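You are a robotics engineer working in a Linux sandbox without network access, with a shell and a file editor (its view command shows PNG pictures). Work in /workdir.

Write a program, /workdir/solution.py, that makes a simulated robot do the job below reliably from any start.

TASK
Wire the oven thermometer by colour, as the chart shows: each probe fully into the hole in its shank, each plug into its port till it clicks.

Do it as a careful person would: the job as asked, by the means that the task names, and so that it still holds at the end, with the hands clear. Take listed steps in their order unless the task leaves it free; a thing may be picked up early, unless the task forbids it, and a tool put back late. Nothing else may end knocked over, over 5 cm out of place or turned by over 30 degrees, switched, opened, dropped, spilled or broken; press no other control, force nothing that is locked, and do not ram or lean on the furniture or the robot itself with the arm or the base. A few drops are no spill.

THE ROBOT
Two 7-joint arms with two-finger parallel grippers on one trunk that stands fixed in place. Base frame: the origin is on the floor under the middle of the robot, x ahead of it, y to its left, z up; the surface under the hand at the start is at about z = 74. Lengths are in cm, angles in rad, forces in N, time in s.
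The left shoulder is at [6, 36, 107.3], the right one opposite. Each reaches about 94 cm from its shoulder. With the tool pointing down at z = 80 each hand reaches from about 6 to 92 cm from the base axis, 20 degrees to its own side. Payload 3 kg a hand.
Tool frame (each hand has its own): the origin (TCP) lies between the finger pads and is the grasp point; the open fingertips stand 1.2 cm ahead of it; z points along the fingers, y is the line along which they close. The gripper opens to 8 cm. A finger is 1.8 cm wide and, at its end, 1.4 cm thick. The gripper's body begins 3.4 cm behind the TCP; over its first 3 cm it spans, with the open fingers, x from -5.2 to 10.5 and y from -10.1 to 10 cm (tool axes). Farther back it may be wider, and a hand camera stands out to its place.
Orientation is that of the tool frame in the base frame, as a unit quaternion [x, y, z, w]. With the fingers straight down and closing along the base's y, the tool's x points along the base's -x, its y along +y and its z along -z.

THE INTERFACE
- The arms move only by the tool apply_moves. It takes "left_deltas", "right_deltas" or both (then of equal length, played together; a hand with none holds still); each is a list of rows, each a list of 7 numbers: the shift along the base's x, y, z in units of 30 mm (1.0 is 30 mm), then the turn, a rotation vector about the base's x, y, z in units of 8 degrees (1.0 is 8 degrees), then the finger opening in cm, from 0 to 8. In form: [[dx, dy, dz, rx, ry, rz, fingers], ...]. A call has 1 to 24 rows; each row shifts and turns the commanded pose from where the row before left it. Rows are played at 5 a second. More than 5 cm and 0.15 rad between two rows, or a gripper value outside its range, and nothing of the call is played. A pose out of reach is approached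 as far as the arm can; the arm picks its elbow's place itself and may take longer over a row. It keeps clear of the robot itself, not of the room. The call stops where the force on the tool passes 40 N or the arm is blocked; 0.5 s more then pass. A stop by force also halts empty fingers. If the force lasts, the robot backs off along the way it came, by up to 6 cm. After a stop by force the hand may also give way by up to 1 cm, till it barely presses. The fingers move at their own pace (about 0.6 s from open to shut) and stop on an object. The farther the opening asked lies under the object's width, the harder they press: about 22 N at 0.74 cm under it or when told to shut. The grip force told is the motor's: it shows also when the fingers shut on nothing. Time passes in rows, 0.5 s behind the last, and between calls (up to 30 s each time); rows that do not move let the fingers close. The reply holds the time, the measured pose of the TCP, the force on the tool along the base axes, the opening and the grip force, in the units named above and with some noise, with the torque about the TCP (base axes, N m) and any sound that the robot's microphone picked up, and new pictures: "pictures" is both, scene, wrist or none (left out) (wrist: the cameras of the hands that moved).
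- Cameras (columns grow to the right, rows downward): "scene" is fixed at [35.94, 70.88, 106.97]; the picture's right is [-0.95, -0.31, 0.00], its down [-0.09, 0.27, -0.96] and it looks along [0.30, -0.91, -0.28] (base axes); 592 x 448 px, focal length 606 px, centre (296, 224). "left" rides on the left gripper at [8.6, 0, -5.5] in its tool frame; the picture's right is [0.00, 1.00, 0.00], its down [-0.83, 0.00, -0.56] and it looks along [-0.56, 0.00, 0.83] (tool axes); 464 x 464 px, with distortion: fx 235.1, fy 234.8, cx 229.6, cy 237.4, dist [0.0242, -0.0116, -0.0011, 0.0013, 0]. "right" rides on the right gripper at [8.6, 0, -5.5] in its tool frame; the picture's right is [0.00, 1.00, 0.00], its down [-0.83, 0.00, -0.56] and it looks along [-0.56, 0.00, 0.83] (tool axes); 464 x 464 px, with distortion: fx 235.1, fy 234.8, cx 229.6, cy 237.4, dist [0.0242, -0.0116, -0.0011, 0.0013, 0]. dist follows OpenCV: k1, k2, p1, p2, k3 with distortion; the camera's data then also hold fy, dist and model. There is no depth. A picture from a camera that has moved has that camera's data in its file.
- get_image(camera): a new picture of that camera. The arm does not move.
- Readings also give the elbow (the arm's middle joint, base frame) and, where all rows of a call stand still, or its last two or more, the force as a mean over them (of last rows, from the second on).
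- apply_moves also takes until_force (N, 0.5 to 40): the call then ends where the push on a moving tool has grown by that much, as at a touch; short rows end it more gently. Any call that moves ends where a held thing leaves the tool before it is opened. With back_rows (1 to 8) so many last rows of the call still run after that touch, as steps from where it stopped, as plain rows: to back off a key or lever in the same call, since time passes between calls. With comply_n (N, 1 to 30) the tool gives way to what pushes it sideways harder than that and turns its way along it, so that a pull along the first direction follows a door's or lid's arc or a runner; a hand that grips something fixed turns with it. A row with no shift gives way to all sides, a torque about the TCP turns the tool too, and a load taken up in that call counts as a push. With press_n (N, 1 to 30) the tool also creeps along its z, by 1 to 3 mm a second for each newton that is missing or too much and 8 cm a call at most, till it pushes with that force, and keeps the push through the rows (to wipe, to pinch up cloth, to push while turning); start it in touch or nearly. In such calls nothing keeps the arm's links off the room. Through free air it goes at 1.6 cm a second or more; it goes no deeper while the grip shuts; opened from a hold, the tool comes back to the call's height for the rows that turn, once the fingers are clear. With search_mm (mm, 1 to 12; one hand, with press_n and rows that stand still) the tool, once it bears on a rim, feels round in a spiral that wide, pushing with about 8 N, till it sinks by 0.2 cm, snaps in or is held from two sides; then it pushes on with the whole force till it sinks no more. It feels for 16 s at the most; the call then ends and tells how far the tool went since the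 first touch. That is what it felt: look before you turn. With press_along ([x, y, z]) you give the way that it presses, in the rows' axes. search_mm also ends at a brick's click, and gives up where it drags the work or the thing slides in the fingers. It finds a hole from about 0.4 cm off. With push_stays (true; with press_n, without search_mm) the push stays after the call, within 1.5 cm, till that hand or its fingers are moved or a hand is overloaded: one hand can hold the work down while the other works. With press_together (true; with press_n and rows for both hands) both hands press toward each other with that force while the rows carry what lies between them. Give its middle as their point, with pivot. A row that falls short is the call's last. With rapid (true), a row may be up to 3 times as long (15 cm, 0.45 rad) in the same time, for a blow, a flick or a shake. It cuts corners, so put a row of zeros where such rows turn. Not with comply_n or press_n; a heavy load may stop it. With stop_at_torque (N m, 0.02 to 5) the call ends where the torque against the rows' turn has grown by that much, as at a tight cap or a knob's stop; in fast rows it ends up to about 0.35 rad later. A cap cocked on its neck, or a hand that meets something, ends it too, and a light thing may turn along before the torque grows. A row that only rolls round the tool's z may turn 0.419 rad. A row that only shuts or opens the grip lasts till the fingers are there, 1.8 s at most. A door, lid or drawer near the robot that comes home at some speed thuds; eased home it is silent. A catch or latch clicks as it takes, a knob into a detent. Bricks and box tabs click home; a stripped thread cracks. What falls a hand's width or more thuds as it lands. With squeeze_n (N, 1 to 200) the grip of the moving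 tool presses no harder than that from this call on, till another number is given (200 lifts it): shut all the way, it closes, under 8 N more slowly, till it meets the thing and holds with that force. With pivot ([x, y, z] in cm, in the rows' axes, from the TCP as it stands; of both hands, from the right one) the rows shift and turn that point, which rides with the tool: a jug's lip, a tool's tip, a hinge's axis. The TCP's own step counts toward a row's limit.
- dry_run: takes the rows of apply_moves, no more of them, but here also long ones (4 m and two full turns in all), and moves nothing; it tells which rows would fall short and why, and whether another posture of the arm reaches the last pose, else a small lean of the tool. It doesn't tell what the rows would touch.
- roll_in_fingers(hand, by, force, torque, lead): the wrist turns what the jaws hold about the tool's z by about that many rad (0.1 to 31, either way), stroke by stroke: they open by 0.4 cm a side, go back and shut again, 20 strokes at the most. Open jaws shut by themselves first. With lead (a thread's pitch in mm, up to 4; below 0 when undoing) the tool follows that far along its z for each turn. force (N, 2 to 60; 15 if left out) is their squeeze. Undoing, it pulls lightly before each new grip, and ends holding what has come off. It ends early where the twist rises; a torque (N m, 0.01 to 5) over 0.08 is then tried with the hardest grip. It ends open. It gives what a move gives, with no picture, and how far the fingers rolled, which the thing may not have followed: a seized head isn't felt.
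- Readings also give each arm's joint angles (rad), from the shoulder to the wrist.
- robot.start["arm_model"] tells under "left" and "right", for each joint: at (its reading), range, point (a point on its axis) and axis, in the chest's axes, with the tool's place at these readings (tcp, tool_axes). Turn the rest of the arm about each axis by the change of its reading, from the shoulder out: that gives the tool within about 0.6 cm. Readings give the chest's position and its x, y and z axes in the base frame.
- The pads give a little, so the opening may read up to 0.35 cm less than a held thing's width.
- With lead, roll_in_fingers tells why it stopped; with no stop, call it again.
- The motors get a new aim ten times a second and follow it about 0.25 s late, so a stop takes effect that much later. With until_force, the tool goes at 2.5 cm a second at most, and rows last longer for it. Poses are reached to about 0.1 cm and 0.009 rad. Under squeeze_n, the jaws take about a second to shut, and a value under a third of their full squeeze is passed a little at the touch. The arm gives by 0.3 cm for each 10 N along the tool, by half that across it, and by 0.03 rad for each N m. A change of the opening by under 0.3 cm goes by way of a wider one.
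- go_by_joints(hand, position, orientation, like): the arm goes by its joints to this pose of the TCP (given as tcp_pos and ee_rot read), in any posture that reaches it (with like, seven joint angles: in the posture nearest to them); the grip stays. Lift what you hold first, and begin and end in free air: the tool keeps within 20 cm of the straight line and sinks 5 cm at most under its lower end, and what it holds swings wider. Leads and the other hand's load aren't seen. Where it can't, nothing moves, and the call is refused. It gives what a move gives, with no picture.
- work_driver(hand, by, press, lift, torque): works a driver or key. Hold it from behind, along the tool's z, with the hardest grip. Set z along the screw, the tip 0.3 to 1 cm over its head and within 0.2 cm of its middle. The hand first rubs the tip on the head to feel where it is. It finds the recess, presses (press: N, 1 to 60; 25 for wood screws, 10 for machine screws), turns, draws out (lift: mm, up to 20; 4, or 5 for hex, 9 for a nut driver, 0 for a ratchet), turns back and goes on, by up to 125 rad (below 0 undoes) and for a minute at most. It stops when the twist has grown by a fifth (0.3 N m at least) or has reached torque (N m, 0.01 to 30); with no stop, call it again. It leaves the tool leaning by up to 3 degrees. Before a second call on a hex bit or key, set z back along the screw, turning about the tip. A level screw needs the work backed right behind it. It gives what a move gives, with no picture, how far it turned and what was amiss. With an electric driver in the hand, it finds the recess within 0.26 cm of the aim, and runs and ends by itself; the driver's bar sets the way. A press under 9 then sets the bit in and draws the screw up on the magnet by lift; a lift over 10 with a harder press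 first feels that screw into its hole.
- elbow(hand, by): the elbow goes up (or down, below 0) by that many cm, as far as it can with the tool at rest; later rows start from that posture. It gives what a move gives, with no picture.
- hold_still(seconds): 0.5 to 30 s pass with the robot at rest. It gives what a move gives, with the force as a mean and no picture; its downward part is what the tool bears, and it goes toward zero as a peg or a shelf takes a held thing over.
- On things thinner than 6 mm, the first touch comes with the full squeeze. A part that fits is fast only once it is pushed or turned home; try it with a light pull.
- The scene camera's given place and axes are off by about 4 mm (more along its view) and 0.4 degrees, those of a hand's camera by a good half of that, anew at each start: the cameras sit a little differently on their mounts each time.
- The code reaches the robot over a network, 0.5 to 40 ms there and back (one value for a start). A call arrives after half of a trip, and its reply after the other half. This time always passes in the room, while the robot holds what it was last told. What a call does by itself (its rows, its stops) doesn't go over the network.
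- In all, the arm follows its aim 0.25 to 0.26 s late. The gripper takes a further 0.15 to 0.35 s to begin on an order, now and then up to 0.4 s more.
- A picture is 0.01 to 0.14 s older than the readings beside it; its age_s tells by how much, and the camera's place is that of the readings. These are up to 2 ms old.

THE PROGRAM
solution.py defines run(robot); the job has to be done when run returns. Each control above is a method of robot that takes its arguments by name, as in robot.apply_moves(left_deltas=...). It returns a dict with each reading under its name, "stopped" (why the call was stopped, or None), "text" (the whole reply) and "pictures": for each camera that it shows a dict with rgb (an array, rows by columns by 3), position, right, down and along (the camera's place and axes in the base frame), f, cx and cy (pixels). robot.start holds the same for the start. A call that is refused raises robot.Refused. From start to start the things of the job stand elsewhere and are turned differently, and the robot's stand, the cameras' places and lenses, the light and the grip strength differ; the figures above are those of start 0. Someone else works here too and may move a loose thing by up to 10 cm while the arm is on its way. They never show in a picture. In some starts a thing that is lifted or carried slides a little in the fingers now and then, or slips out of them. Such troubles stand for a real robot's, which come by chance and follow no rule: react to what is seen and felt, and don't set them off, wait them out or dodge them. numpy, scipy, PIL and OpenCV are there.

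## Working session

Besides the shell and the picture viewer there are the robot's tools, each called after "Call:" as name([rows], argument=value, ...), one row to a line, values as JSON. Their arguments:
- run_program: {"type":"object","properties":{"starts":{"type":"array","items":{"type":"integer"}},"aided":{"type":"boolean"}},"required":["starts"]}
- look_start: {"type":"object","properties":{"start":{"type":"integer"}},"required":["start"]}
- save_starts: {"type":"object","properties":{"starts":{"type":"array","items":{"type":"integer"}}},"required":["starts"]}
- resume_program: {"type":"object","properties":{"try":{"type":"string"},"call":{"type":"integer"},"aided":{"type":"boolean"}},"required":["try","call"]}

Start 0 reads:
time: 0.0
left_tcp_pos: [54.1, 17.33, 102.42]
left_ee_rot: [0.0, 1.0, 0.0, 0.0]
left_contact_force: [1.2, 0.1, -0.1]
left_torque: [-0.01, 0.0, -0.01]
left_grip_width: 8.0
left_finger_force: 0.0
left_joint angles: [0.244, -0.04, 0.126, 2.244, 0.005, 0.937, 0.367]
left_elbow: [12.54, 33.09, 139.21]
right_tcp_pos: [58.15, -25.18, 107.01]
right_ee_rot: [0.0, 1.0, 0.0, 0.0]
right_contact_force: [-0.7, -0.2, -0.2]
right_torque: [-0.01, -0.04, 0.02]
right_grip_width: 7.97
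right_finger_force: 0.1
right_joint angles: [0.12, -0.044, 0.082, 2.122, 0.003, 1.061, 0.201]
right_elbow: [12.73, -34.49, 139.43]
chest position: [-0.01, 0.01, 107.31]
chest axes: [[1.0, 0.0004, 0.0], [-0.0004, 1.0, 0.0], [0.0, 0.0, 1.0]]
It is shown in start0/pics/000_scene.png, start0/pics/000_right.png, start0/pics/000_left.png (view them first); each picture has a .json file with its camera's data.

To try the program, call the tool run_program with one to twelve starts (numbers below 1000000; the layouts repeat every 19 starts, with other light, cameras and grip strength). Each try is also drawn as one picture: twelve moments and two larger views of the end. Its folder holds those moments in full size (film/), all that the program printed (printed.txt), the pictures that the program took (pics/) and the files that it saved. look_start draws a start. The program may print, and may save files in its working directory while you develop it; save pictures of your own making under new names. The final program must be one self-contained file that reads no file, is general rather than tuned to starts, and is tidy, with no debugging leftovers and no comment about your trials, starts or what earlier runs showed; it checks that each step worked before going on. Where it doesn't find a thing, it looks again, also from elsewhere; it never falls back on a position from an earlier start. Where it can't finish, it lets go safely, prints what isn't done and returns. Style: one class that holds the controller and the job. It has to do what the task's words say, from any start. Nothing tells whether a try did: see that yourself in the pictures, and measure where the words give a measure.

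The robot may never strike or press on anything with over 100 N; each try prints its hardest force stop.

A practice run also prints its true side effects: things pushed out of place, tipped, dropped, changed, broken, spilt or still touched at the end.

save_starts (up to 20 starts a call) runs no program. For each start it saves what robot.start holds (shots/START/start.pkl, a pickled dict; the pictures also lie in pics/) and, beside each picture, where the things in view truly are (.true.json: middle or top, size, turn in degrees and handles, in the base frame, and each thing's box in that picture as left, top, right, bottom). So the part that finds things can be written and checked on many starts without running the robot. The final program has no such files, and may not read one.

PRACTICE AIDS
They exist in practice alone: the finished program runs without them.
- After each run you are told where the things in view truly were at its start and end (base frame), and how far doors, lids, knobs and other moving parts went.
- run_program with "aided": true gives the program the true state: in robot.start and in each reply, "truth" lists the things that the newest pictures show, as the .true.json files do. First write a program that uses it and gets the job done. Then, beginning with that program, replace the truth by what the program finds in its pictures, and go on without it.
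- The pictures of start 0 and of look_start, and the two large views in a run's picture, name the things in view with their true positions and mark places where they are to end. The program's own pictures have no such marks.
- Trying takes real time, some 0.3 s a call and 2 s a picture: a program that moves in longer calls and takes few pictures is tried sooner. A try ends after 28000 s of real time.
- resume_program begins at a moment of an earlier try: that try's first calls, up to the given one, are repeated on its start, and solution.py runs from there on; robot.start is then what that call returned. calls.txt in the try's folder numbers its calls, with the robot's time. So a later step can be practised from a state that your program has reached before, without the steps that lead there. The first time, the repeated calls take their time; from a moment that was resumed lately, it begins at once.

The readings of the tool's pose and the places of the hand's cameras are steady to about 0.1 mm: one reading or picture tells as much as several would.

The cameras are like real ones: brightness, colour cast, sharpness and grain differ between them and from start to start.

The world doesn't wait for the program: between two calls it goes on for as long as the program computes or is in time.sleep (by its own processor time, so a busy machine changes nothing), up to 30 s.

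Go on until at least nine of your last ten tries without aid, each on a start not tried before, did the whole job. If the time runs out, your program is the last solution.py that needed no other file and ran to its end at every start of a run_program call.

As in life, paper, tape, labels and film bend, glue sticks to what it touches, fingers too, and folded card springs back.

```bash
cd /workdir; ls -laR . | head -60; cat start0/pics/*.json; nproc; free -g; python3 -c "import cv2, scipy, numpy, PIL; print(cv2.__version__, scipy.__version__, numpy.__version__, PIL.__version__)"; python3 --version
```

```text
.:
total 16
drwxr-xr-x  4 agent agent 4096 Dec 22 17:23 .
drwxr-xr-x 22 root  root  4096 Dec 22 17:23 ..
drwxr-xr-x  2 agent agent 4096 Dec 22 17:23 pics
drwxr-xr-x  3 agent agent 4096 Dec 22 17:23 start0

./pics:
total 8
drwxr-xr-x 2 agent agent 4096 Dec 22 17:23 .
drwxr-xr-x 4 agent agent 4096 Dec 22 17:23 ..

./start0:
total 12
drwxr-xr-x 3 agent agent 4096 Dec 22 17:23 .
drwxr-xr-x 4 agent agent 4096 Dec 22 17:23 ..
drwxr-xr-x 2 agent agent 4096 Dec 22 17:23 pics

./start0/pics:
total 976
drwxr-xr-x 2 agent agent   4096 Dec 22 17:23 .
drwxr-xr-x 3 agent agent   4096 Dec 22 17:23 ..
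-rw-r--r-- 1 agent agent    270 Jan  1  1970 000_left.json
-rw-r--r-- 1 agent agent 278018 Jan  1  1970 000_left.png
-rw-r--r-- 1 agent agent    272 Jan  1  1970 000_right.json
-rw-r--r-- 1 agent agent 312448 Jan  1  1970 000_right.png
-rw-r--r-- 1 agent agent    194 Jan  1  1970 000_scene.json
-rw-r--r-- 1 agent agent 383102 Jan  1  1970 000_scene.png
{"position": [45.51, 17.23, 107.72], "right": [-0.0005, 1.0, 0.0004], "down": [0.8278, 0.0002, 0.561], "along": [0.561, 0.0007, -0.8278], "f": 235.1, "cx": 229.6, "cy": 237.4, "fy": 234.8, "dist": [0.0242, -0.0116, -0.0011, 0.0013, 0], "model": "radial", "age_s": 0.039}{"position": [49.65, -25.16, 112.35], "right": [-0.0009, 1.0, 0.0006], "down": [0.8278, 0.0004, 0.5611], "along": [0.5611, 0.001, -0.8278], "f": 235.1, "cx": 229.6, "cy": 237.4, "fy": 234.8, "dist": [0.0242, -0.0116, -0.0011, 0.0013, 0], "model": "radial", "age_s": 0.021}{"position": [35.94, 70.88, 106.97], "right": [-0.9493, -0.3144, 0.0], "down": [-0.0891, 0.269, -0.959], "along": [0.3015, -0.9104, -0.2833], "f": 606.4, "cx": 296.0, "cy": 224.0, "age_s": 0.04}2
               total        used        free      shared  buff/cache   available
Mem:               3           0           3           0           0           3
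Swap:              0           0           0
4.12.0 1.16.1 2.3.5 12.3.0
Python 3.13.15
```

View /workdir/start0/pics/000_scene.png

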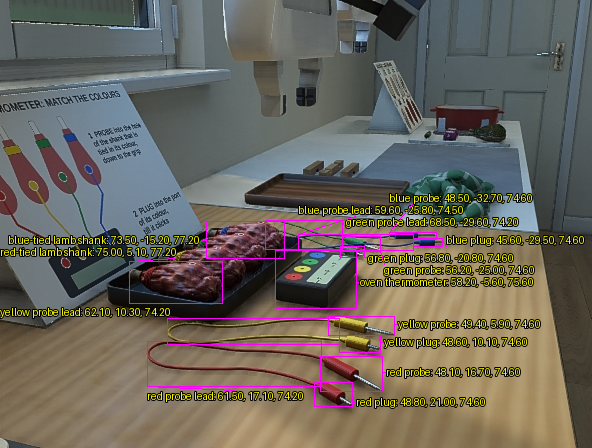

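View /workdir/start0/pics/000_right.png

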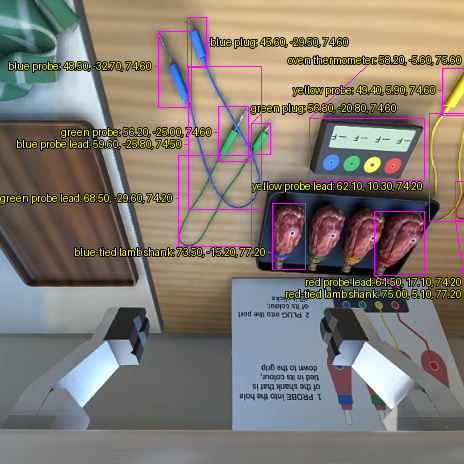

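View /workdir/start0/pics/000_left.png

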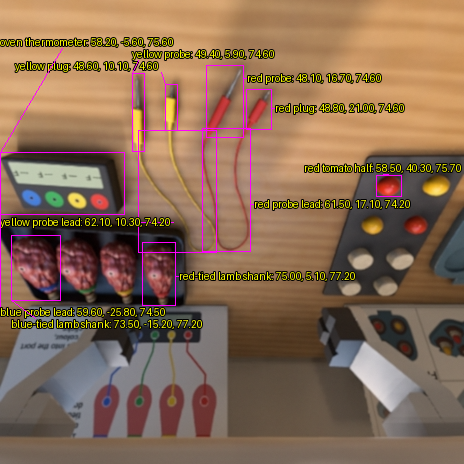

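Call:
save_starts(starts=[0,1,2,3,4,5,6,7,8,9,10,11,12,13,14,15,16,17,18])

```text
shots/0: start.pkl, pics/000_scene.true.json, pics/000_right.true.json, pics/000_left.true.json
shots/1: start.pkl, pics/000_scene.true.json, pics/000_right.true.json, pics/000_left.true.json
shots/2: start.pkl, pics/000_scene.true.json, pics/000_right.true.json, pics/000_left.true.json
shots/3: start.pkl, pics/000_scene.true.json, pics/000_right.true.json, pics/000_left.true.json
shots/4: start.pkl, pics/000_scene.true.json, pics/000_right.true.json, pics/000_left.true.json
shots/5: start.pkl, pics/000_scene.true.json, pics/000_right.true.json, pics/000_left.true.json
shots/6: start.pkl, pics/000_scene.true.json, pics/000_right.true.json, pics/000_left.true.json
shots/7: start.pkl, pics/000_scene.true.json, pics/000_right.true.json, pics/000_left.true.json
shots/8: start.pkl, pics/000_scene.true.json, pics/000_right.true.json, pics/000_left.true.json
shots/9: start.pkl, pics/000_scene.true.json, pics/000_right.true.json, pics/000_left.true.json
shots/10: start.pkl, pics/000_scene.true.json, pics/000_right.true.json, pics/000_left.true.json
shots/11: start.pkl, pics/000_scene.true.json, pics/000_right.true.json, pics/000_left.true.json
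shots/12: start.pkl, pics/000_scene.true.json, pics/000_right.true.json, pics/000_left.true.json
shots/13: start.pkl, pics/000_scene.true.json, pics/000_right.true.json, pics/000_left.true.json
shots/14: start.pkl, pics/000_scene.true.json, pics/000_right.true.json, pics/000_left.true.json
shots/15: start.pkl, pics/000_scene.true.json, pics/000_right.true.json, pics/000_left.true.json
shots/16: start.pkl, pics/000_scene.true.json, pics/000_right.true.json, pics/000_left.true.json
shots/17: start.pkl, pics/000_scene.true.json, pics/000_right.true.json, pics/000_left.true.json
shots/18: start.pkl, pics/000_scene.true.json, pics/000_right.true.json, pics/000_left.true.json
```

```bash
cd /workdir; ls -la shots/0 shots/0/pics; cat shots/0/pics/000_scene.true.json; echo; cat shots/0/pics/000_left.true.json; echo; python3 -c "
import pickle
d=pickle.load(open('shots/0/start.pkl','rb'))
for k,v in d.items():
    if k=='pictures':
        for c,p in v.items(): print(c,{a:(b if a!='rgb' else b.shape) for a,b in p.items()})
    else: print(k,repr(v))
"
```

```text
shots/0:
total 2056
drwxr-xr-x  3 agent agent    4096 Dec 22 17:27 .
drwxr-xr-x 21 agent agent    4096 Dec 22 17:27 ..
drwxr-xr-x  2 agent agent    4096 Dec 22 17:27 pics
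-rw-r--r--  1 agent agent 2092314 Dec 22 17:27 start.pkl

shots/0/pics:
total 960
drwxr-xr-x 2 agent agent   4096 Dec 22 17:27 .
drwxr-xr-x 3 agent agent   4096 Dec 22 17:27 ..
-rw-r--r-- 1 agent agent    270 Jan  1  1970 000_left.json
-rw-r--r-- 1 agent agent 268978 Jan  1  1970 000_left.png
-rw-r--r-- 1 agent agent   2633 Jan  1  1970 000_left.true.json
-rw-r--r-- 1 agent agent    272 Jan  1  1970 000_right.json
-rw-r--r-- 1 agent agent 302410 Jan  1  1970 000_right.png
-rw-r--r-- 1 agent agent   2667 Jan  1  1970 000_right.true.json
-rw-r--r-- 1 agent agent    194 Jan  1  1970 000_scene.json
-rw-r--r-- 1 agent agent 375424 Jan  1  1970 000_scene.png
-rw-r--r-- 1 agent agent   2759 Jan  1  1970 000_scene.true.json
{"time_s": 0.0, "things": [{"name": "red probe lead", "centre": [61.5, 17.1, 74.2], "corners": [[50.8, 19.8, 74.6], [51.7, 14.6, 74.6], [70.4, 16.1, 74.2], [69.9, 19.6, 74.2]], "top_z": 74.6, "box": [147, 341, 321, 386]}, {"name": "red plug", "centre": [48.8, 21.0, 74.6], "size": [1.2, 1.2, 5.0], "yaw": 59.0, "tilt": 90, "foot_top_z": [74.0, 75.3], "box": [314, 382, 352, 406]}, {"name": "red probe", "centre": [48.1, 16.7, 74.6], "size": [1.2, 1.2, 8.6], "yaw": 59.0, "tilt": 90, "foot_top_z": [74.0, 75.3], "box": [320, 356, 382, 391]}, {"name": "yellow probe lead", "centre": [62.1, 10.3, 74.2], "corners": [[50.9, 9.7, 74.6], [53.5, 5.1, 74.6], [71.1, 11.6, 74.2], [69.9, 14.6, 74.2]], "top_z": 74.6, "box": [167, 318, 339, 344]}, {"name": "yellow plug", "centre": [48.6, 10.1, 74.6], "size": [1.2, 1.2, 5.0], "yaw": 79.0, "tilt": 90, "foot_top_z": [74.0, 75.3], "box": [339, 335, 380, 352]}, {"name": "yellow probe", "centre": [49.4, 5.9, 74.6], "size": [1.2, 1.2, 8.6], "yaw": 79.0, "tilt": 90, "foot_top_z": [74.0, 75.3], "box": [328, 316, 394, 335]}, {"name": "green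 probe lead", "centre": [68.5, -29.6, 74.2], "corners": [[59.7, -27.1, 74.6], [75.8, -35.5, 74.2], [77.1, -33.2, 74.2], [58.8, -21.9, 74.6]], "top_z": 74.6, "box": [265, 220, 342, 249]}, {"name": "green plug", "centre": [56.8, -20.8, 74.6], "size": [1.2, 1.2, 5.0], "yaw": 60.0, "tilt": 90, "foot_top_z": [74.0, 75.3], "box": [340, 246, 364, 257]}, {"name": "green probe", "centre": [56.2, -25.0, 74.6], "size": [1.2, 1.2, 8.6], "yaw": 60.0, "tilt": 90, "foot_top_z": [74.0, 75.3], "box": [342, 236, 380, 251]}, {"name": "blue probe lead", "centre": [59.6, -25.8, 74.5], "corners": [[47.8, -28.7, 74.6], [52.3, -31.3, 74.6], [68.4, -24.7, 74.3], [66.3, -20.9, 74.2]], "top_z": 75.1, "box": [298, 234, 413, 250]}, {"name": "blue plug", "centre": [45.6, -29.5, 74.6], "size": [1.2, 1.2, 5.0], "yaw": 111.0, "tilt": 90, "foot_top_z": [74.0, 75.3], "box": [413, 238, 442, 246]}, {"name": "blue probe", "centre": [48.5, -32.7, 74.6], "size": [1.2, 1.2, 8.6], "yaw": 110.0, "tilt": 90, "foot_top_z": [74.0, 75.3], "box": [389, 232, 436, 239]}, {"name": "red-tied lamb shank", "centre": [75.0, 5.1, 77.2], "size": [13.5, 5.5, 5.5], "yaw": -4.0, "tilt": 0, "foot_top_z": [74.4, 79.9], "box": [129, 261, 222, 303]}, {"name": "blue-tied lamb shank", "centre": [73.5, -15.2, 77.2], "size": [13.5, 5.5, 5.5], "yaw": -4.0, "tilt": 0, "foot_top_z": [74.4, 79.9], "box": [206, 221, 284, 258]}, {"name": "oven thermometer", "centre": [58.2, -5.6, 75.6], "size": [13.5, 7.5, 3.2], "yaw": -94.0, "tilt": 0, "foot_top_z": [74.0, 77.2], "box": [275, 250, 356, 308]}, {"name": "red tomato half", "centre": [58.5, 40.3, 75.7], "size": [2.7, 2.6, 2.1], "yaw": 90.0, "tilt": 0, "foot_top_z": [74.7, 76.8]}]}
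{"time_s": 0.0, "things": [{"name": "red probe lead", "centre": [61.5, 17.1, 74.2], "corners": [[50.8, 19.8, 74.6], [51.7, 14.6, 74.6], [70.4, 16.1, 74.2], [69.9, 19.6, 74.2]], "top_z": 74.6, "box": [202, 128, 250, 251]}, {"name": "red plug", "centre": [48.8, 21.0, 74.6], "size": [1.2, 1.2, 5.0], "yaw": 59.0, "tilt": 90, "foot_top_z": [74.0, 75.3], "box": [246, 89, 271, 129]}, {"name": "red probe", "centre": [48.1, 16.7, 74.6], "size": [1.2, 1.2, 8.6], "yaw": 59.0, "tilt": 90, "foot_top_z": [74.0, 75.3], "box": [206, 65, 243, 137]}, {"name": "yellow probe lead", "centre": [62.1, 10.3, 74.2], "corners": [[50.9, 9.7, 74.6], [53.5, 5.1, 74.6], [71.1, 11.6, 74.2], [69.9, 14.6, 74.2]], "top_z": 74.6, "box": [138, 130, 216, 252]}, {"name": "yellow plug", "centre": [48.6, 10.1, 74.6], "size": [1.2, 1.2, 5.0], "yaw": 79.0, "tilt": 90, "foot_top_z": [74.0, 75.3], "box": [165, 84, 177, 130]}, {"name": "yellow probe", "centre": [49.4, 5.9, 74.6], "size": [1.2, 1.2, 8.6], "yaw": 79.0, "tilt": 90, "foot_top_z": [74.0, 75.3], "box": [132, 73, 144, 151]}, {"name": "green probe lead", "centre": [68.5, -29.6, 74.2], "corners": [[59.7, -27.1, 74.6], [75.8, -35.5, 74.2], [77.1, -33.2, 74.2], [58.8, -21.9, 74.6]], "top_z": 74.6}, {"name": "green plug", "centre": [56.8, -20.8, 74.6], "size": [1.2, 1.2, 5.0], "yaw": 60.0, "tilt": 90, "foot_top_z": [74.0, 75.3]}, {"name": "green probe", "centre": [56.2, -25.0, 74.6], "size": [1.2, 1.2, 8.6], "yaw": 60.0, "tilt": 90, "foot_top_z": [74.0, 75.3]}, {"name": "blue probe lead", "centre": [59.6, -25.8, 74.5], "corners": [[47.8, -28.7, 74.6], [52.3, -31.3, 74.6], [68.4, -24.7, 74.3], [66.3, -20.9, 74.2]], "top_z": 75.1, "box": [-10, 211, 0, 239]}, {"name": "blue plug", "centre": [45.6, -29.5, 74.6], "size": [1.2, 1.2, 5.0], "yaw": 111.0, "tilt": 90, "foot_top_z":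 [74.0, 75.3]}, {"name": "blue probe", "centre": [48.5, -32.7, 74.6], "size": [1.2, 1.2, 8.6], "yaw": 110.0, "tilt": 90, "foot_top_z": [74.0, 75.3]}, {"name": "red-tied lamb shank", "centre": [75.0, 5.1, 77.2], "size": [13.5, 5.5, 5.5], "yaw": -4.0, "tilt": 0, "foot_top_z": [74.4, 79.9], "box": [142, 242, 175, 305]}, {"name": "blue-tied lamb shank", "centre": [73.5, -15.2, 77.2], "size": [13.5, 5.5, 5.5], "yaw": -4.0, "tilt": 0, "foot_top_z": [74.4, 79.9], "box": [11, 235, 60, 300]}, {"name": "oven thermometer", "centre": [58.2, -5.6, 75.6], "size": [13.5, 7.5, 3.2], "yaw": -94.0, "tilt": 0, "foot_top_z": [74.0, 77.2], "box": [0, 152, 124, 214]}, {"name": "red tomato half", "centre": [58.5, 40.3, 75.7], "size": [2.7, 2.6, 2.1], "yaw": 90.0, "tilt": 0, "foot_top_z": [74.7, 76.8], "box": [376, 175, 401, 196]}]}
stopped None
text 'time: 0.0\nleft_tcp_pos: [54.1, 17.33, 102.42]\nleft_ee_rot: [0.0, 1.0, 0.0, 0.0]\nleft_contact_force: [1.2, 0.1, -0.1]\nleft_torque: [-0.01, 0.0, -0.01]\nleft_grip_width: 8.0\nleft_finger_force: 0.0\nleft_joint angles: [0.244, -0.04, 0.126, 2.244, 0.005, 0.937, 0.367]\nleft_elbow: [12.54, 33.09, 139.21]\nright_tcp_pos: [58.15, -25.18, 107.01]\nright_ee_rot: [0.0, 1.0, 0.0, 0.0]\nright_contact_force: [-0.7, -0.2, -0.2]\nright_torque: [-0.01, -0.04, 0.02]\nright_grip_width: 7.97\nright_finger_force: 0.1\nright_joint angles: [0.12, -0.044, 0.082, 2.122, 0.003, 1.061, 0.201]\nright_elbow: [12.73, -34.49, 139.43]\nchest position: [-0.01, 0.01, 107.31]\nchest axes: [[1.0, 0.0004, 0.0], [-0.0004, 1.0, 0.0], [0.0, 0.0, 1.0]]'
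time 0.0
left_tcp_pos [54.1, 17.33, 102.42]
left_ee_rot [0.0, 1.0, 0.0, 0.0]
left_contact_force [1.2, 0.1, -0.1]
left_torque [-0.01, 0.0, -0.01]
left_grip_width 8.0
left_finger_force 0.0
left_joint angles [0.244, -0.04, 0.126, 2.244, 0.005, 0.937, 0.367]
left_elbow [12.54, 33.09, 139.21]
right_tcp_pos [58.15, -25.18, 107.01]
right_ee_rot [0.0, 1.0, 0.0, 0.0]
right_contact_force [-0.7, -0.2, -0.2]
right_torque [-0.01, -0.04, 0.02]
right_grip_width 7.97
right_finger_force 0.1
right_joint angles [0.12, -0.044, 0.082, 2.122, 0.003, 1.061, 0.201]
right_elbow [12.73, -34.49, 139.43]
chest position [-0.01, 0.01, 107.31]
chest axes [[1.0, 0.0004, 0.0], [-0.0004, 1.0, 0.0], [0.0, 0.0, 1.0]]
scene {'position': array([ 35.94,  70.88, 106.97]), 'right': array([-0.9493, -0.3144,  0.    ]), 'down': array([-0.0891,  0.269 , -0.959 ]), 'along': array([ 0.3015, -0.9104, -0.2833]), 'f': 606.4, 'cx': 296.0, 'cy': 224.0, 'age_s': 0.04, 'rgb': (448, 592, 3)}
right {'position': array([ 49.65, -25.16, 112.35]), 'right': array([-9.e-04,  1.e+00,  6.e-04]), 'down': array([8.278e-01, 4.000e-04, 5.611e-01]), 'along': array([ 0.5611,  0.001 , -0.8278]), 'f': 235.1, 'cx': 229.6, 'cy': 237.4, 'fy': 234.8, 'dist': array([ 0.0242, -0.0116, -0.0011,  0.0013,  0.    ]), 'model': 'radial', 'age_s': 0.021, 'rgb': (464, 464, 3)}
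left {'position': array([ 45.51,  17.23, 107.72]), 'right': array([-5.e-04,  1.e+00,  4.e-04]), 'down': array([8.278e-01, 2.000e-04, 5.610e-01]), 'along': array([ 5.610e-01,  7.000e-04, -8.278e-01]), 'f': 235.1, 'cx': 229.6, 'cy': 237.4, 'fy': 234.8, 'dist': array([ 0.0242, -0.0116, -0.0011,  0.0013,  0.    ]), 'model': 'radial', 'age_s': 0.039, 'rgb': (464, 464, 3)}
arm_model {'left': {'at': [0.24487, -0.03962, 0.12531, 2.2438, 0.00611, 0.93707, 0.36669], 'range': [[-2.86234, 2.86234], [-1.72788, 1.72788], [-2.86234, 2.86234], [0.10472, 3.03687], [-2.86234, 2.86234], [-0.57596, 3.12414], [-3.64774, 2.07694]], 'point': [[6.0, 36.0, 0.0], [6.0, 36.0, 0.0], [4.78, 36.3, 31.58], [12.47, 33.32, 31.9], [45.9, 20.44, 15.81], [45.9, 20.44, 15.81], [54.12, 17.29, 5.11]], 'axis': [[0.0, 0.0, -1.0], [0.2424, 0.9702, 0.0], [0.0385, -0.0096, -0.9992], [0.3616, 0.9323, 0.005], [-0.7524, 0.2887, 0.5921], [0.3582, 0.9336, 0.0], [-0.0001, 0.0, 1.0]], 'slides': [False, False, False, False, False, False, False], 'tcp': [54.12, 17.29, -4.89], 'tool_axes': [[-1.0, -0.0003, -0.0001], [-0.0003, 1.0, 0.0], [0.0001, 0.0, -1.0]]}, 'right': {'at': [0.1206, -0.04276, 0.08273, 2.12249, 0.00401, 1.06168, 0.20089], 'range': [[-2.86234, 2.86234], [-1.72788, 1.72788], [-2.86234, 2.86234], [0.10472, 3.03687], [-2.86234, 2.86234], [-0.57596, 3.12414], [-3.64774, 2.07694]], 'point': [[6.0, -36.0, 0.0], [6.0, -36.0, 0.0], [4.66, -36.16, 31.57], [12.73, -34.5, 31.92], [49.52, -26.96, 20.41], [49.52, -26.96, 20.41], [58.14, -25.2, 9.71]], 'axis': [[0.0, 0.0, 1.0], [-0.1203, 0.9927, 0.0], [-0.0425, -0.0051, 0.9991], [-0.2018, 0.9794, -0.0035], [0.8556, 0.1745, -0.4873], [-0.1999, 0.9798, 0.0], [0.0001, 0.0, -1.0]], 'slides': [False, False, False, False, False, False, False], 'tcp': [58.14, -25.2, -0.29], 'tool_axes':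 [[-1.0, -0.0004, -0.0001], [-0.0004, 1.0, 0.0], [0.0001, 0.0, -1.0]]}}
```

```bash
cd /workdir; mkdir -p view tools; cat > tools/montage.py <<'EOF'
import sys, cv2, numpy as np
def montage(paths, out, cols, scale=1.0, crop=None, labels=None):
    ims=[]
    for i,p in enumerate(paths):
        im=cv2.imread(p) if isinstance(p,str) else p
        if crop: im=im[crop[1]:crop[3],crop[0]:crop[2]]
        im=cv2.resize(im,None,fx=scale,fy=scale,interpolation=cv2.INTER_CUBIC if scale>1 else cv2.INTER_AREA)
        if labels: cv2.putText(im,str(labels[i]),(4,16),cv2.FONT_HERSHEY_SIMPLEX,0.55,(255,255,255),2)
        ims.append(im)
    h=max(i.shape[0] for i in ims); w=max(i.shape[1] for i in ims)
    rows=(len(ims)+cols-1)//cols
    M=np.zeros((rows*h,cols*w,3),np.uint8)
    for i,im in enumerate(ims):
        M[(i//cols)*h:(i//cols)*h+im.shape[0],(i%cols)*w:(i%cols)*w+im.shape[1]]=im
    cv2.imwrite(out,M)
EOF
python3 -c "
import sys; sys.path.insert(0,'tools')
from montage import *
montage([f'shots/{s}/pics/000_{c}.png' for s in range(0,6) for c in ('right','left')],'view/m0.png',4,labels=[f'{s}{c}' for s in range(0,6) for c in 'RL'])
montage([f'shots/{s}/pics/000_{c}.png' for s in range(6,12) for c in ('right','left')],'view/m1.png',4,labels=[f'{s}{c}' for s in range(6,12) for c in 'RL'])
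montage([f'shots/{s}/pics/000_{c}.png' for s in range(12,19) for c in ('right','left')],'view/m2.png',4,labels=[f'{s}{c}' for s in range(12,19) for c in 'RL'])
montage([f'shots/{s}/pics/000_scene.png' for s in range(0,19)],'view/ms.png',4,scale=0.8,labels=list(range(19)))
montage([f'shots/0/pics/000_scene.png'],'view/s0.png',1,scale=3,crop=(0,70,460,420))
"
python3 - <<'EOF'
import json,pickle
for s in range(19):
    d=pickle.load(open(f'/workdir/shots/{s}/start.pkl','rb'))
    T={}
    for c in ('scene','left','right'):
        for t in json.load(open(f'/workdir/shots/{s}/pics/000_{c}.true.json'))['things']: T[t['name']]=t
    print(s,d['left_tcp_pos'],d['right_tcp_pos'],d['chest position'], d['pictures']['scene']['position'])
    print('   ',' | '.join(f"{n.replace(' lamb shank','')} {t['centre']} {t.get('yaw')}" for n,t in T.items() if 'shank' in n or 'therm' in n))
    print('   ',' | '.join(f"{n[0]}{n.split()[1][:2]} {t['centre'][0]},{t['centre'][1]} {t.get('yaw'):.0f}" for n,t in T.items() if n.endswith('plug') or n.endswith('probe')))
EOF
```

```text
0 [54.1, 17.33, 102.42] [58.15, -25.18, 107.01] [-0.01, 0.01, 107.31] [ 35.94  70.88 106.97]
    red-tied [75.0, 5.1, 77.2] -4.0 | blue-tied [73.5, -15.2, 77.2] -4.0 | oven thermometer [58.2, -5.6, 75.6] -94.0
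    rpl 48.8,21.0 59 | rpr 48.1,16.7 59 | ypl 48.6,10.1 79 | ypr 49.4,5.9 79 | gpl 56.8,-20.8 60 | gpr 56.2,-25.0 60 | bpl 45.6,-29.5 111 | bpr 48.5,-32.7 110
1 [57.61, 25.85, 99.35] [66.08, -17.17, 106.46] [0.01, -0.0, 107.3] [ 14.08  70.08 111.44]
    oven thermometer [62.7, 7.5, 75.6] -84.0 | red-tied [79.0, 16.8, 77.2] -1.0 | yellow-tied [78.9, 10.0, 77.2] -1.0 | blue-tied [78.7, -3.6, 77.2] -1.0
    rpl 61.8,39.2 77 | rpr 62.5,34.9 77 | ypl 64.7,29.6 67 | ypr 64.7,25.3 67 | gpl 51.7,-6.2 129 | gpr 55.4,-8.3 129 | bpl 62.0,-20.3 111 | bpr 64.9,-23.5 111
2 [56.05, 29.91, 105.0] [62.99, -17.79, 104.73] [-0.01, 0.01, 107.31] [ 17.31  71.78 125.25]
    blue-tied [69.5, -4.9, 77.2] 1.0 | red-tied [69.1, 15.5, 77.2] 1.0 | green-tied [69.4, 1.9, 77.2] 1.0
    rpl 43.8,31.5 64 | rpr 43.5,27.2 64 | ypl 54.2,31.3 116 | ypr 57.4,28.4 116 | gpl 41.9,-15.2 101 | gpr 44.2,-18.8 101 | bpl 54.9,-18.1 73 | bpr 55.3,-22.4 73
3 [58.11, 31.15, 100.37] [50.51, -14.86, 108.84] [0.0, -0.02, 107.3] [ 31.29 -74.56 115.57]
    
    rpl 55.9,36.1 66 | rpr 55.9,31.6 70 | ypl 44.9,21.9 105 | ypr 47.5,18.5 106 | gpl 52.1,-10.5 126 | gpr 55.7,-12.8 126 | bpl 44.4,-26.5 111 | bpr 47.3,-29.7 111
4 [58.92, 20.3, 104.47] [46.26, -23.86, 108.62] [0.0, 0.0, 107.3] [ 21.32  75.92 115.16]
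    red-tied [69.3, 11.3, 77.2] 0.0 | yellow-tied [69.3, 4.5, 77.2] 0.0 | oven thermometer [54.6, -1.6, 75.6] -90.0 | green-tied [69.3, -2.3, 77.2] 0.0
    rpl 59.1,32.3 92 | rpr 61.0,28.4 108 | ypl 51.0,18.6 118 | ypr 54.2,15.7 118 | gpl 43.2,-11.8 63 | gpr 42.7,-16.1 62 | bpl 42.5,-27.9 68 | bpr 42.5,-32.2 68
5 [50.16, 18.38, 100.04] [57.81, -22.27, 101.27] [0.0, 0.02, 107.3] [ 34.26  82.04 111.34]
    red-tied [69.4, 12.1, 77.2] 1.0 | blue-tied [69.7, -8.3, 77.2] 1.0 | oven thermometer [54.4, -0.4, 75.6] -86.0 | yellow-tied [69.5, 5.3, 77.2] 1.0
    rpl 54.3,32.4 122 | rpr 57.8,29.8 122 | ypl 48.7,24.5 59 | ypr 48.1,20.2 59 | gpl 50.2,-16.1 89 | gpr 51.8,-20.2 89 | bpl 50.6,-27.0 109 | bpr 53.6,-29.6 123
6 [55.78, 19.9, 107.2] [56.08, -24.85, 101.34] [-0.01, -0.0, 107.3] [ 47.37  77.05 104.5 ]
    oven thermometer [63.1, -4.3, 75.6] -91.0 | blue-tied [79.4, -15.5, 77.2] -2.0 | green-tied [79.6, -8.7, 77.2] -2.0
    rpl 53.2,26.0 120 | rpr 56.6,23.2 120 | ypl 51.6,9.8 68 | ypr 51.6,5.5 68 | gpl 51.9,-22.7 71 | gpr 52.1,-27.0 71 | bpl 61.1,-27.4 122 | bpr 64.6,-30.0 122
7 [49.38, 18.25, 106.17] [48.34, -35.71, 108.21] [-0.01, 0.0, 107.31] [ 31.93  69.36 113.65]
    red-tied [68.6, 1.4, 77.2] 3.0
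    rpl 47.0,23.2 114 | rpr 50.1,20.2 114 | ypl 48.3,5.8 61 | ypr 47.7,1.6 61 | gpl 51.6,-26.4 91 | gpr 53.2,-30.4 91 | bpl 57.5,-38.3 101 | bpr 59.8,-41.9 101
8 [50.52, 28.78, 103.59] [51.76, -20.07, 108.26] [0.0, 0.0, 107.31] [ 41.77  83.45 109.9 ]
    red-tied [67.6, 10.8, 77.2] 1.0 | blue-tied [68.0, -9.6, 77.2] 1.0
    rpl 44.9,33.8 116 | rpr 48.1,30.9 116 | ypl 47.0,22.5 98 | ypr 49.1,18.8 98 | gpl 43.9,-7.4 88 | gpr 45.4,-11.4 88 | bpl 44.6,-22.4 67 | bpr 44.5,-26.7 67
9 [51.93, 17.77, 100.24] [55.86, -22.32, 106.1] [-0.01, 0.0, 107.32] [ 19.76  70.25 120.02]
    red-tied [68.8, 6.5, 77.2] 1.0 | oven thermometer [53.0, -3.3, 75.6] -87.0 | blue-tied [69.2, -13.9, 77.2] 1.0 | yellow-tied [68.9, -0.3, 77.2] 1.0
    rpl 62.0,25.5 96 | rpr 64.1,21.6 96 | ypl 53.7,17.1 61 | ypr 53.2,12.9 61 | gpl 46.9,-14.0 120 | gpr 50.3,-16.7 120 | bpl 48.8,-29.9 55 | bpr 47.8,-34.1 55
10 [44.91, 29.81, 103.89] [58.6, -16.79, 101.87] [0.0, 0.01, 107.3] [  5.23  65.86 123.  ]
    blue-tied [73.4, 0.4, 77.2] -5.0 | oven thermometer [58.2, 11.0, 75.6] -90.0 | green-tied [74.1, 7.2, 77.2] -5.0
    rpl 47.5,40.2 67 | rpr 47.5,35.9 67 | ypl 46.0,24.2 89 | ypr 47.6,20.1 89 | gpl 48.0,-5.8 116 | gpr 51.2,-8.7 116 | bpl 48.3,-14.2 101 | bpr 50.6,-17.8 101
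11 [59.23, 20.24, 104.4] [48.7, -23.76, 100.9] [0.0, 0.0, 107.33] [ 30.13 -76.   119.77]
    red-tied [69.1, 9.7, 77.2] -3.0 | blue-tied [67.9, -10.7, 77.2] -3.0 | yellow-tied [68.7, 2.9, 77.2] -3.0 | oven thermometer [52.0, -1.1, 75.6] -94.0
    rpl 41.7,21.5 68 | rpr 41.7,17.2 68 | ypl 53.3,25.2 92 | ypr 55.1,21.2 92 | gpl 39.4,-5.3 86 | gpr 40.7,-9.4 86 | bpl 44.0,-27.3 68 | bpr 44.0,-31.6 68
12 [61.77, 31.18, 107.61] [59.24, -17.84, 104.38] [-0.0, -0.0, 107.3] [ 28.73   1.07 167.4 ]
    blue-tied [74.3, -4.1, 77.2] 0.0 | red-tied [74.3, 16.3, 77.2] 0.0 | oven thermometer [58.7, 4.2, 75.6] -82.0 | green-tied [74.3, 2.7, 77.2] 0.0
    rpl 44.4,32.2 88 | rpr 45.9,28.2 88 | ypl 57.2,25.7 93 | ypr 59.0,21.8 93 | gpl 45.1,1.5 85 | gpr 46.3,-2.6 85 | bpl 51.7,-14.9 121 | bpr 55.1,-17.5 121
13 [50.72, 25.32, 107.7] [57.11, -26.25, 101.25] [-0.01, 0.01, 107.31] [ 18.81  64.92 120.23]
    blue-tied [79.3, -9.1, 77.2] 0.0 | oven thermometer [64.5, 3.2, 75.6] -88.0 | green-tied [79.3, -2.3, 77.2] 0.0
    rpl 71.0,33.1 52 | rpr 69.7,29.0 51 | ypl 57.2,20.1 73 | ypr 57.6,15.8 73 | gpl 63.8,-9.9 70 | gpr 63.9,-14.2 70 | bpl 52.9,-23.9 55 | bpr 52.0,-28.1 55
14 [56.36, 26.74, 101.87] [57.44, -24.17, 105.31] [-0.01, 0.0, 107.31] [ 23.79 -71.94 120.64]
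    red-tied [68.2, 9.2, 77.2] 2.0 | blue-tied [68.8, -11.2, 77.2] 2.0
    rpl 44.9,30.4 56 | rpr 43.9,26.2 56 | ypl 49.5,18.2 82 | ypr 50.6,14.0 82 | gpl 39.0,-10.0 121 | gpr 42.4,-12.6 121 | bpl 43.8,-26.3 79 | bpr 44.6,-30.6 79
15 [49.24, 35.21, 104.88] [68.37, -14.73, 106.64] [0.01, 0.01, 107.29] [ 35.8  -67.23 120.61]
    blue-tied [70.0, 1.6, 77.2] 0.0 | red-tied [70.0, 22.0, 77.2] 0.0
    rpl 45.9,44.7 64 | rpr 45.5,40.4 64 | ypl 40.8,23.8 63 | ypr 40.4,19.5 63 | gpl 41.9,-6.4 62 | gpr 41.4,-10.7 62 | bpl 41.3,-18.7 122 | bpr 44.9,-21.2 118
16 [54.01, 30.51, 109.49] [62.38, -26.3, 102.28] [-0.02, -0.0, 107.29] [ 20.58  78.45 116.39]
    blue-tied [74.4, -10.4, 77.2] -3.0 | green-tied [74.7, -3.6, 77.2] -3.0 | oven thermometer [58.5, 0.8, 75.6] -88.0
    rpl 66.5,30.9 120 | rpr 69.9,28.3 118 | ypl 48.6,20.1 109 | ypr 51.4,16.8 109 | gpl 58.6,-13.0 52 | gpr 57.4,-17.1 52 | bpl 59.2,-28.7 111 | bpr 62.0,-31.9 110
17 [57.19, 34.98, 106.79] [56.5, -17.16, 103.61] [0.01, -0.0, 107.3] [ 40.82  87.76 113.59]
    blue-tied [74.0, -3.4, 77.2] -1.0 | oven thermometer [57.3, 7.3, 75.6] -92.0
    rpl 69.7,34.7 86 | rpr 71.0,30.5 86 | ypl 48.7,28.6 57 | ypr 47.9,24.4 56 | gpl 53.9,-8.0 86 | gpr 55.2,-12.1 86 | bpl 45.8,-18.8 87 | bpr 47.3,-22.9 87
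18 [61.18, 25.17, 100.1] [48.13, -23.66, 100.96] [-0.01, -0.01, 107.29] [ 14.65 -71.28 121.86]
    red-tied [73.0, 9.7, 77.2] -1.0
    rpl 66.6,31.6 105 | rpr 69.1,28.1 105 | ypl 45.7,15.9 93 | ypr 47.5,12.0 93 | gpl 49.2,-15.9 52 | gpr 48.0,-20.1 55 | bpl 49.7,-26.8 70 | bpr 50.4,-31.0 78
```

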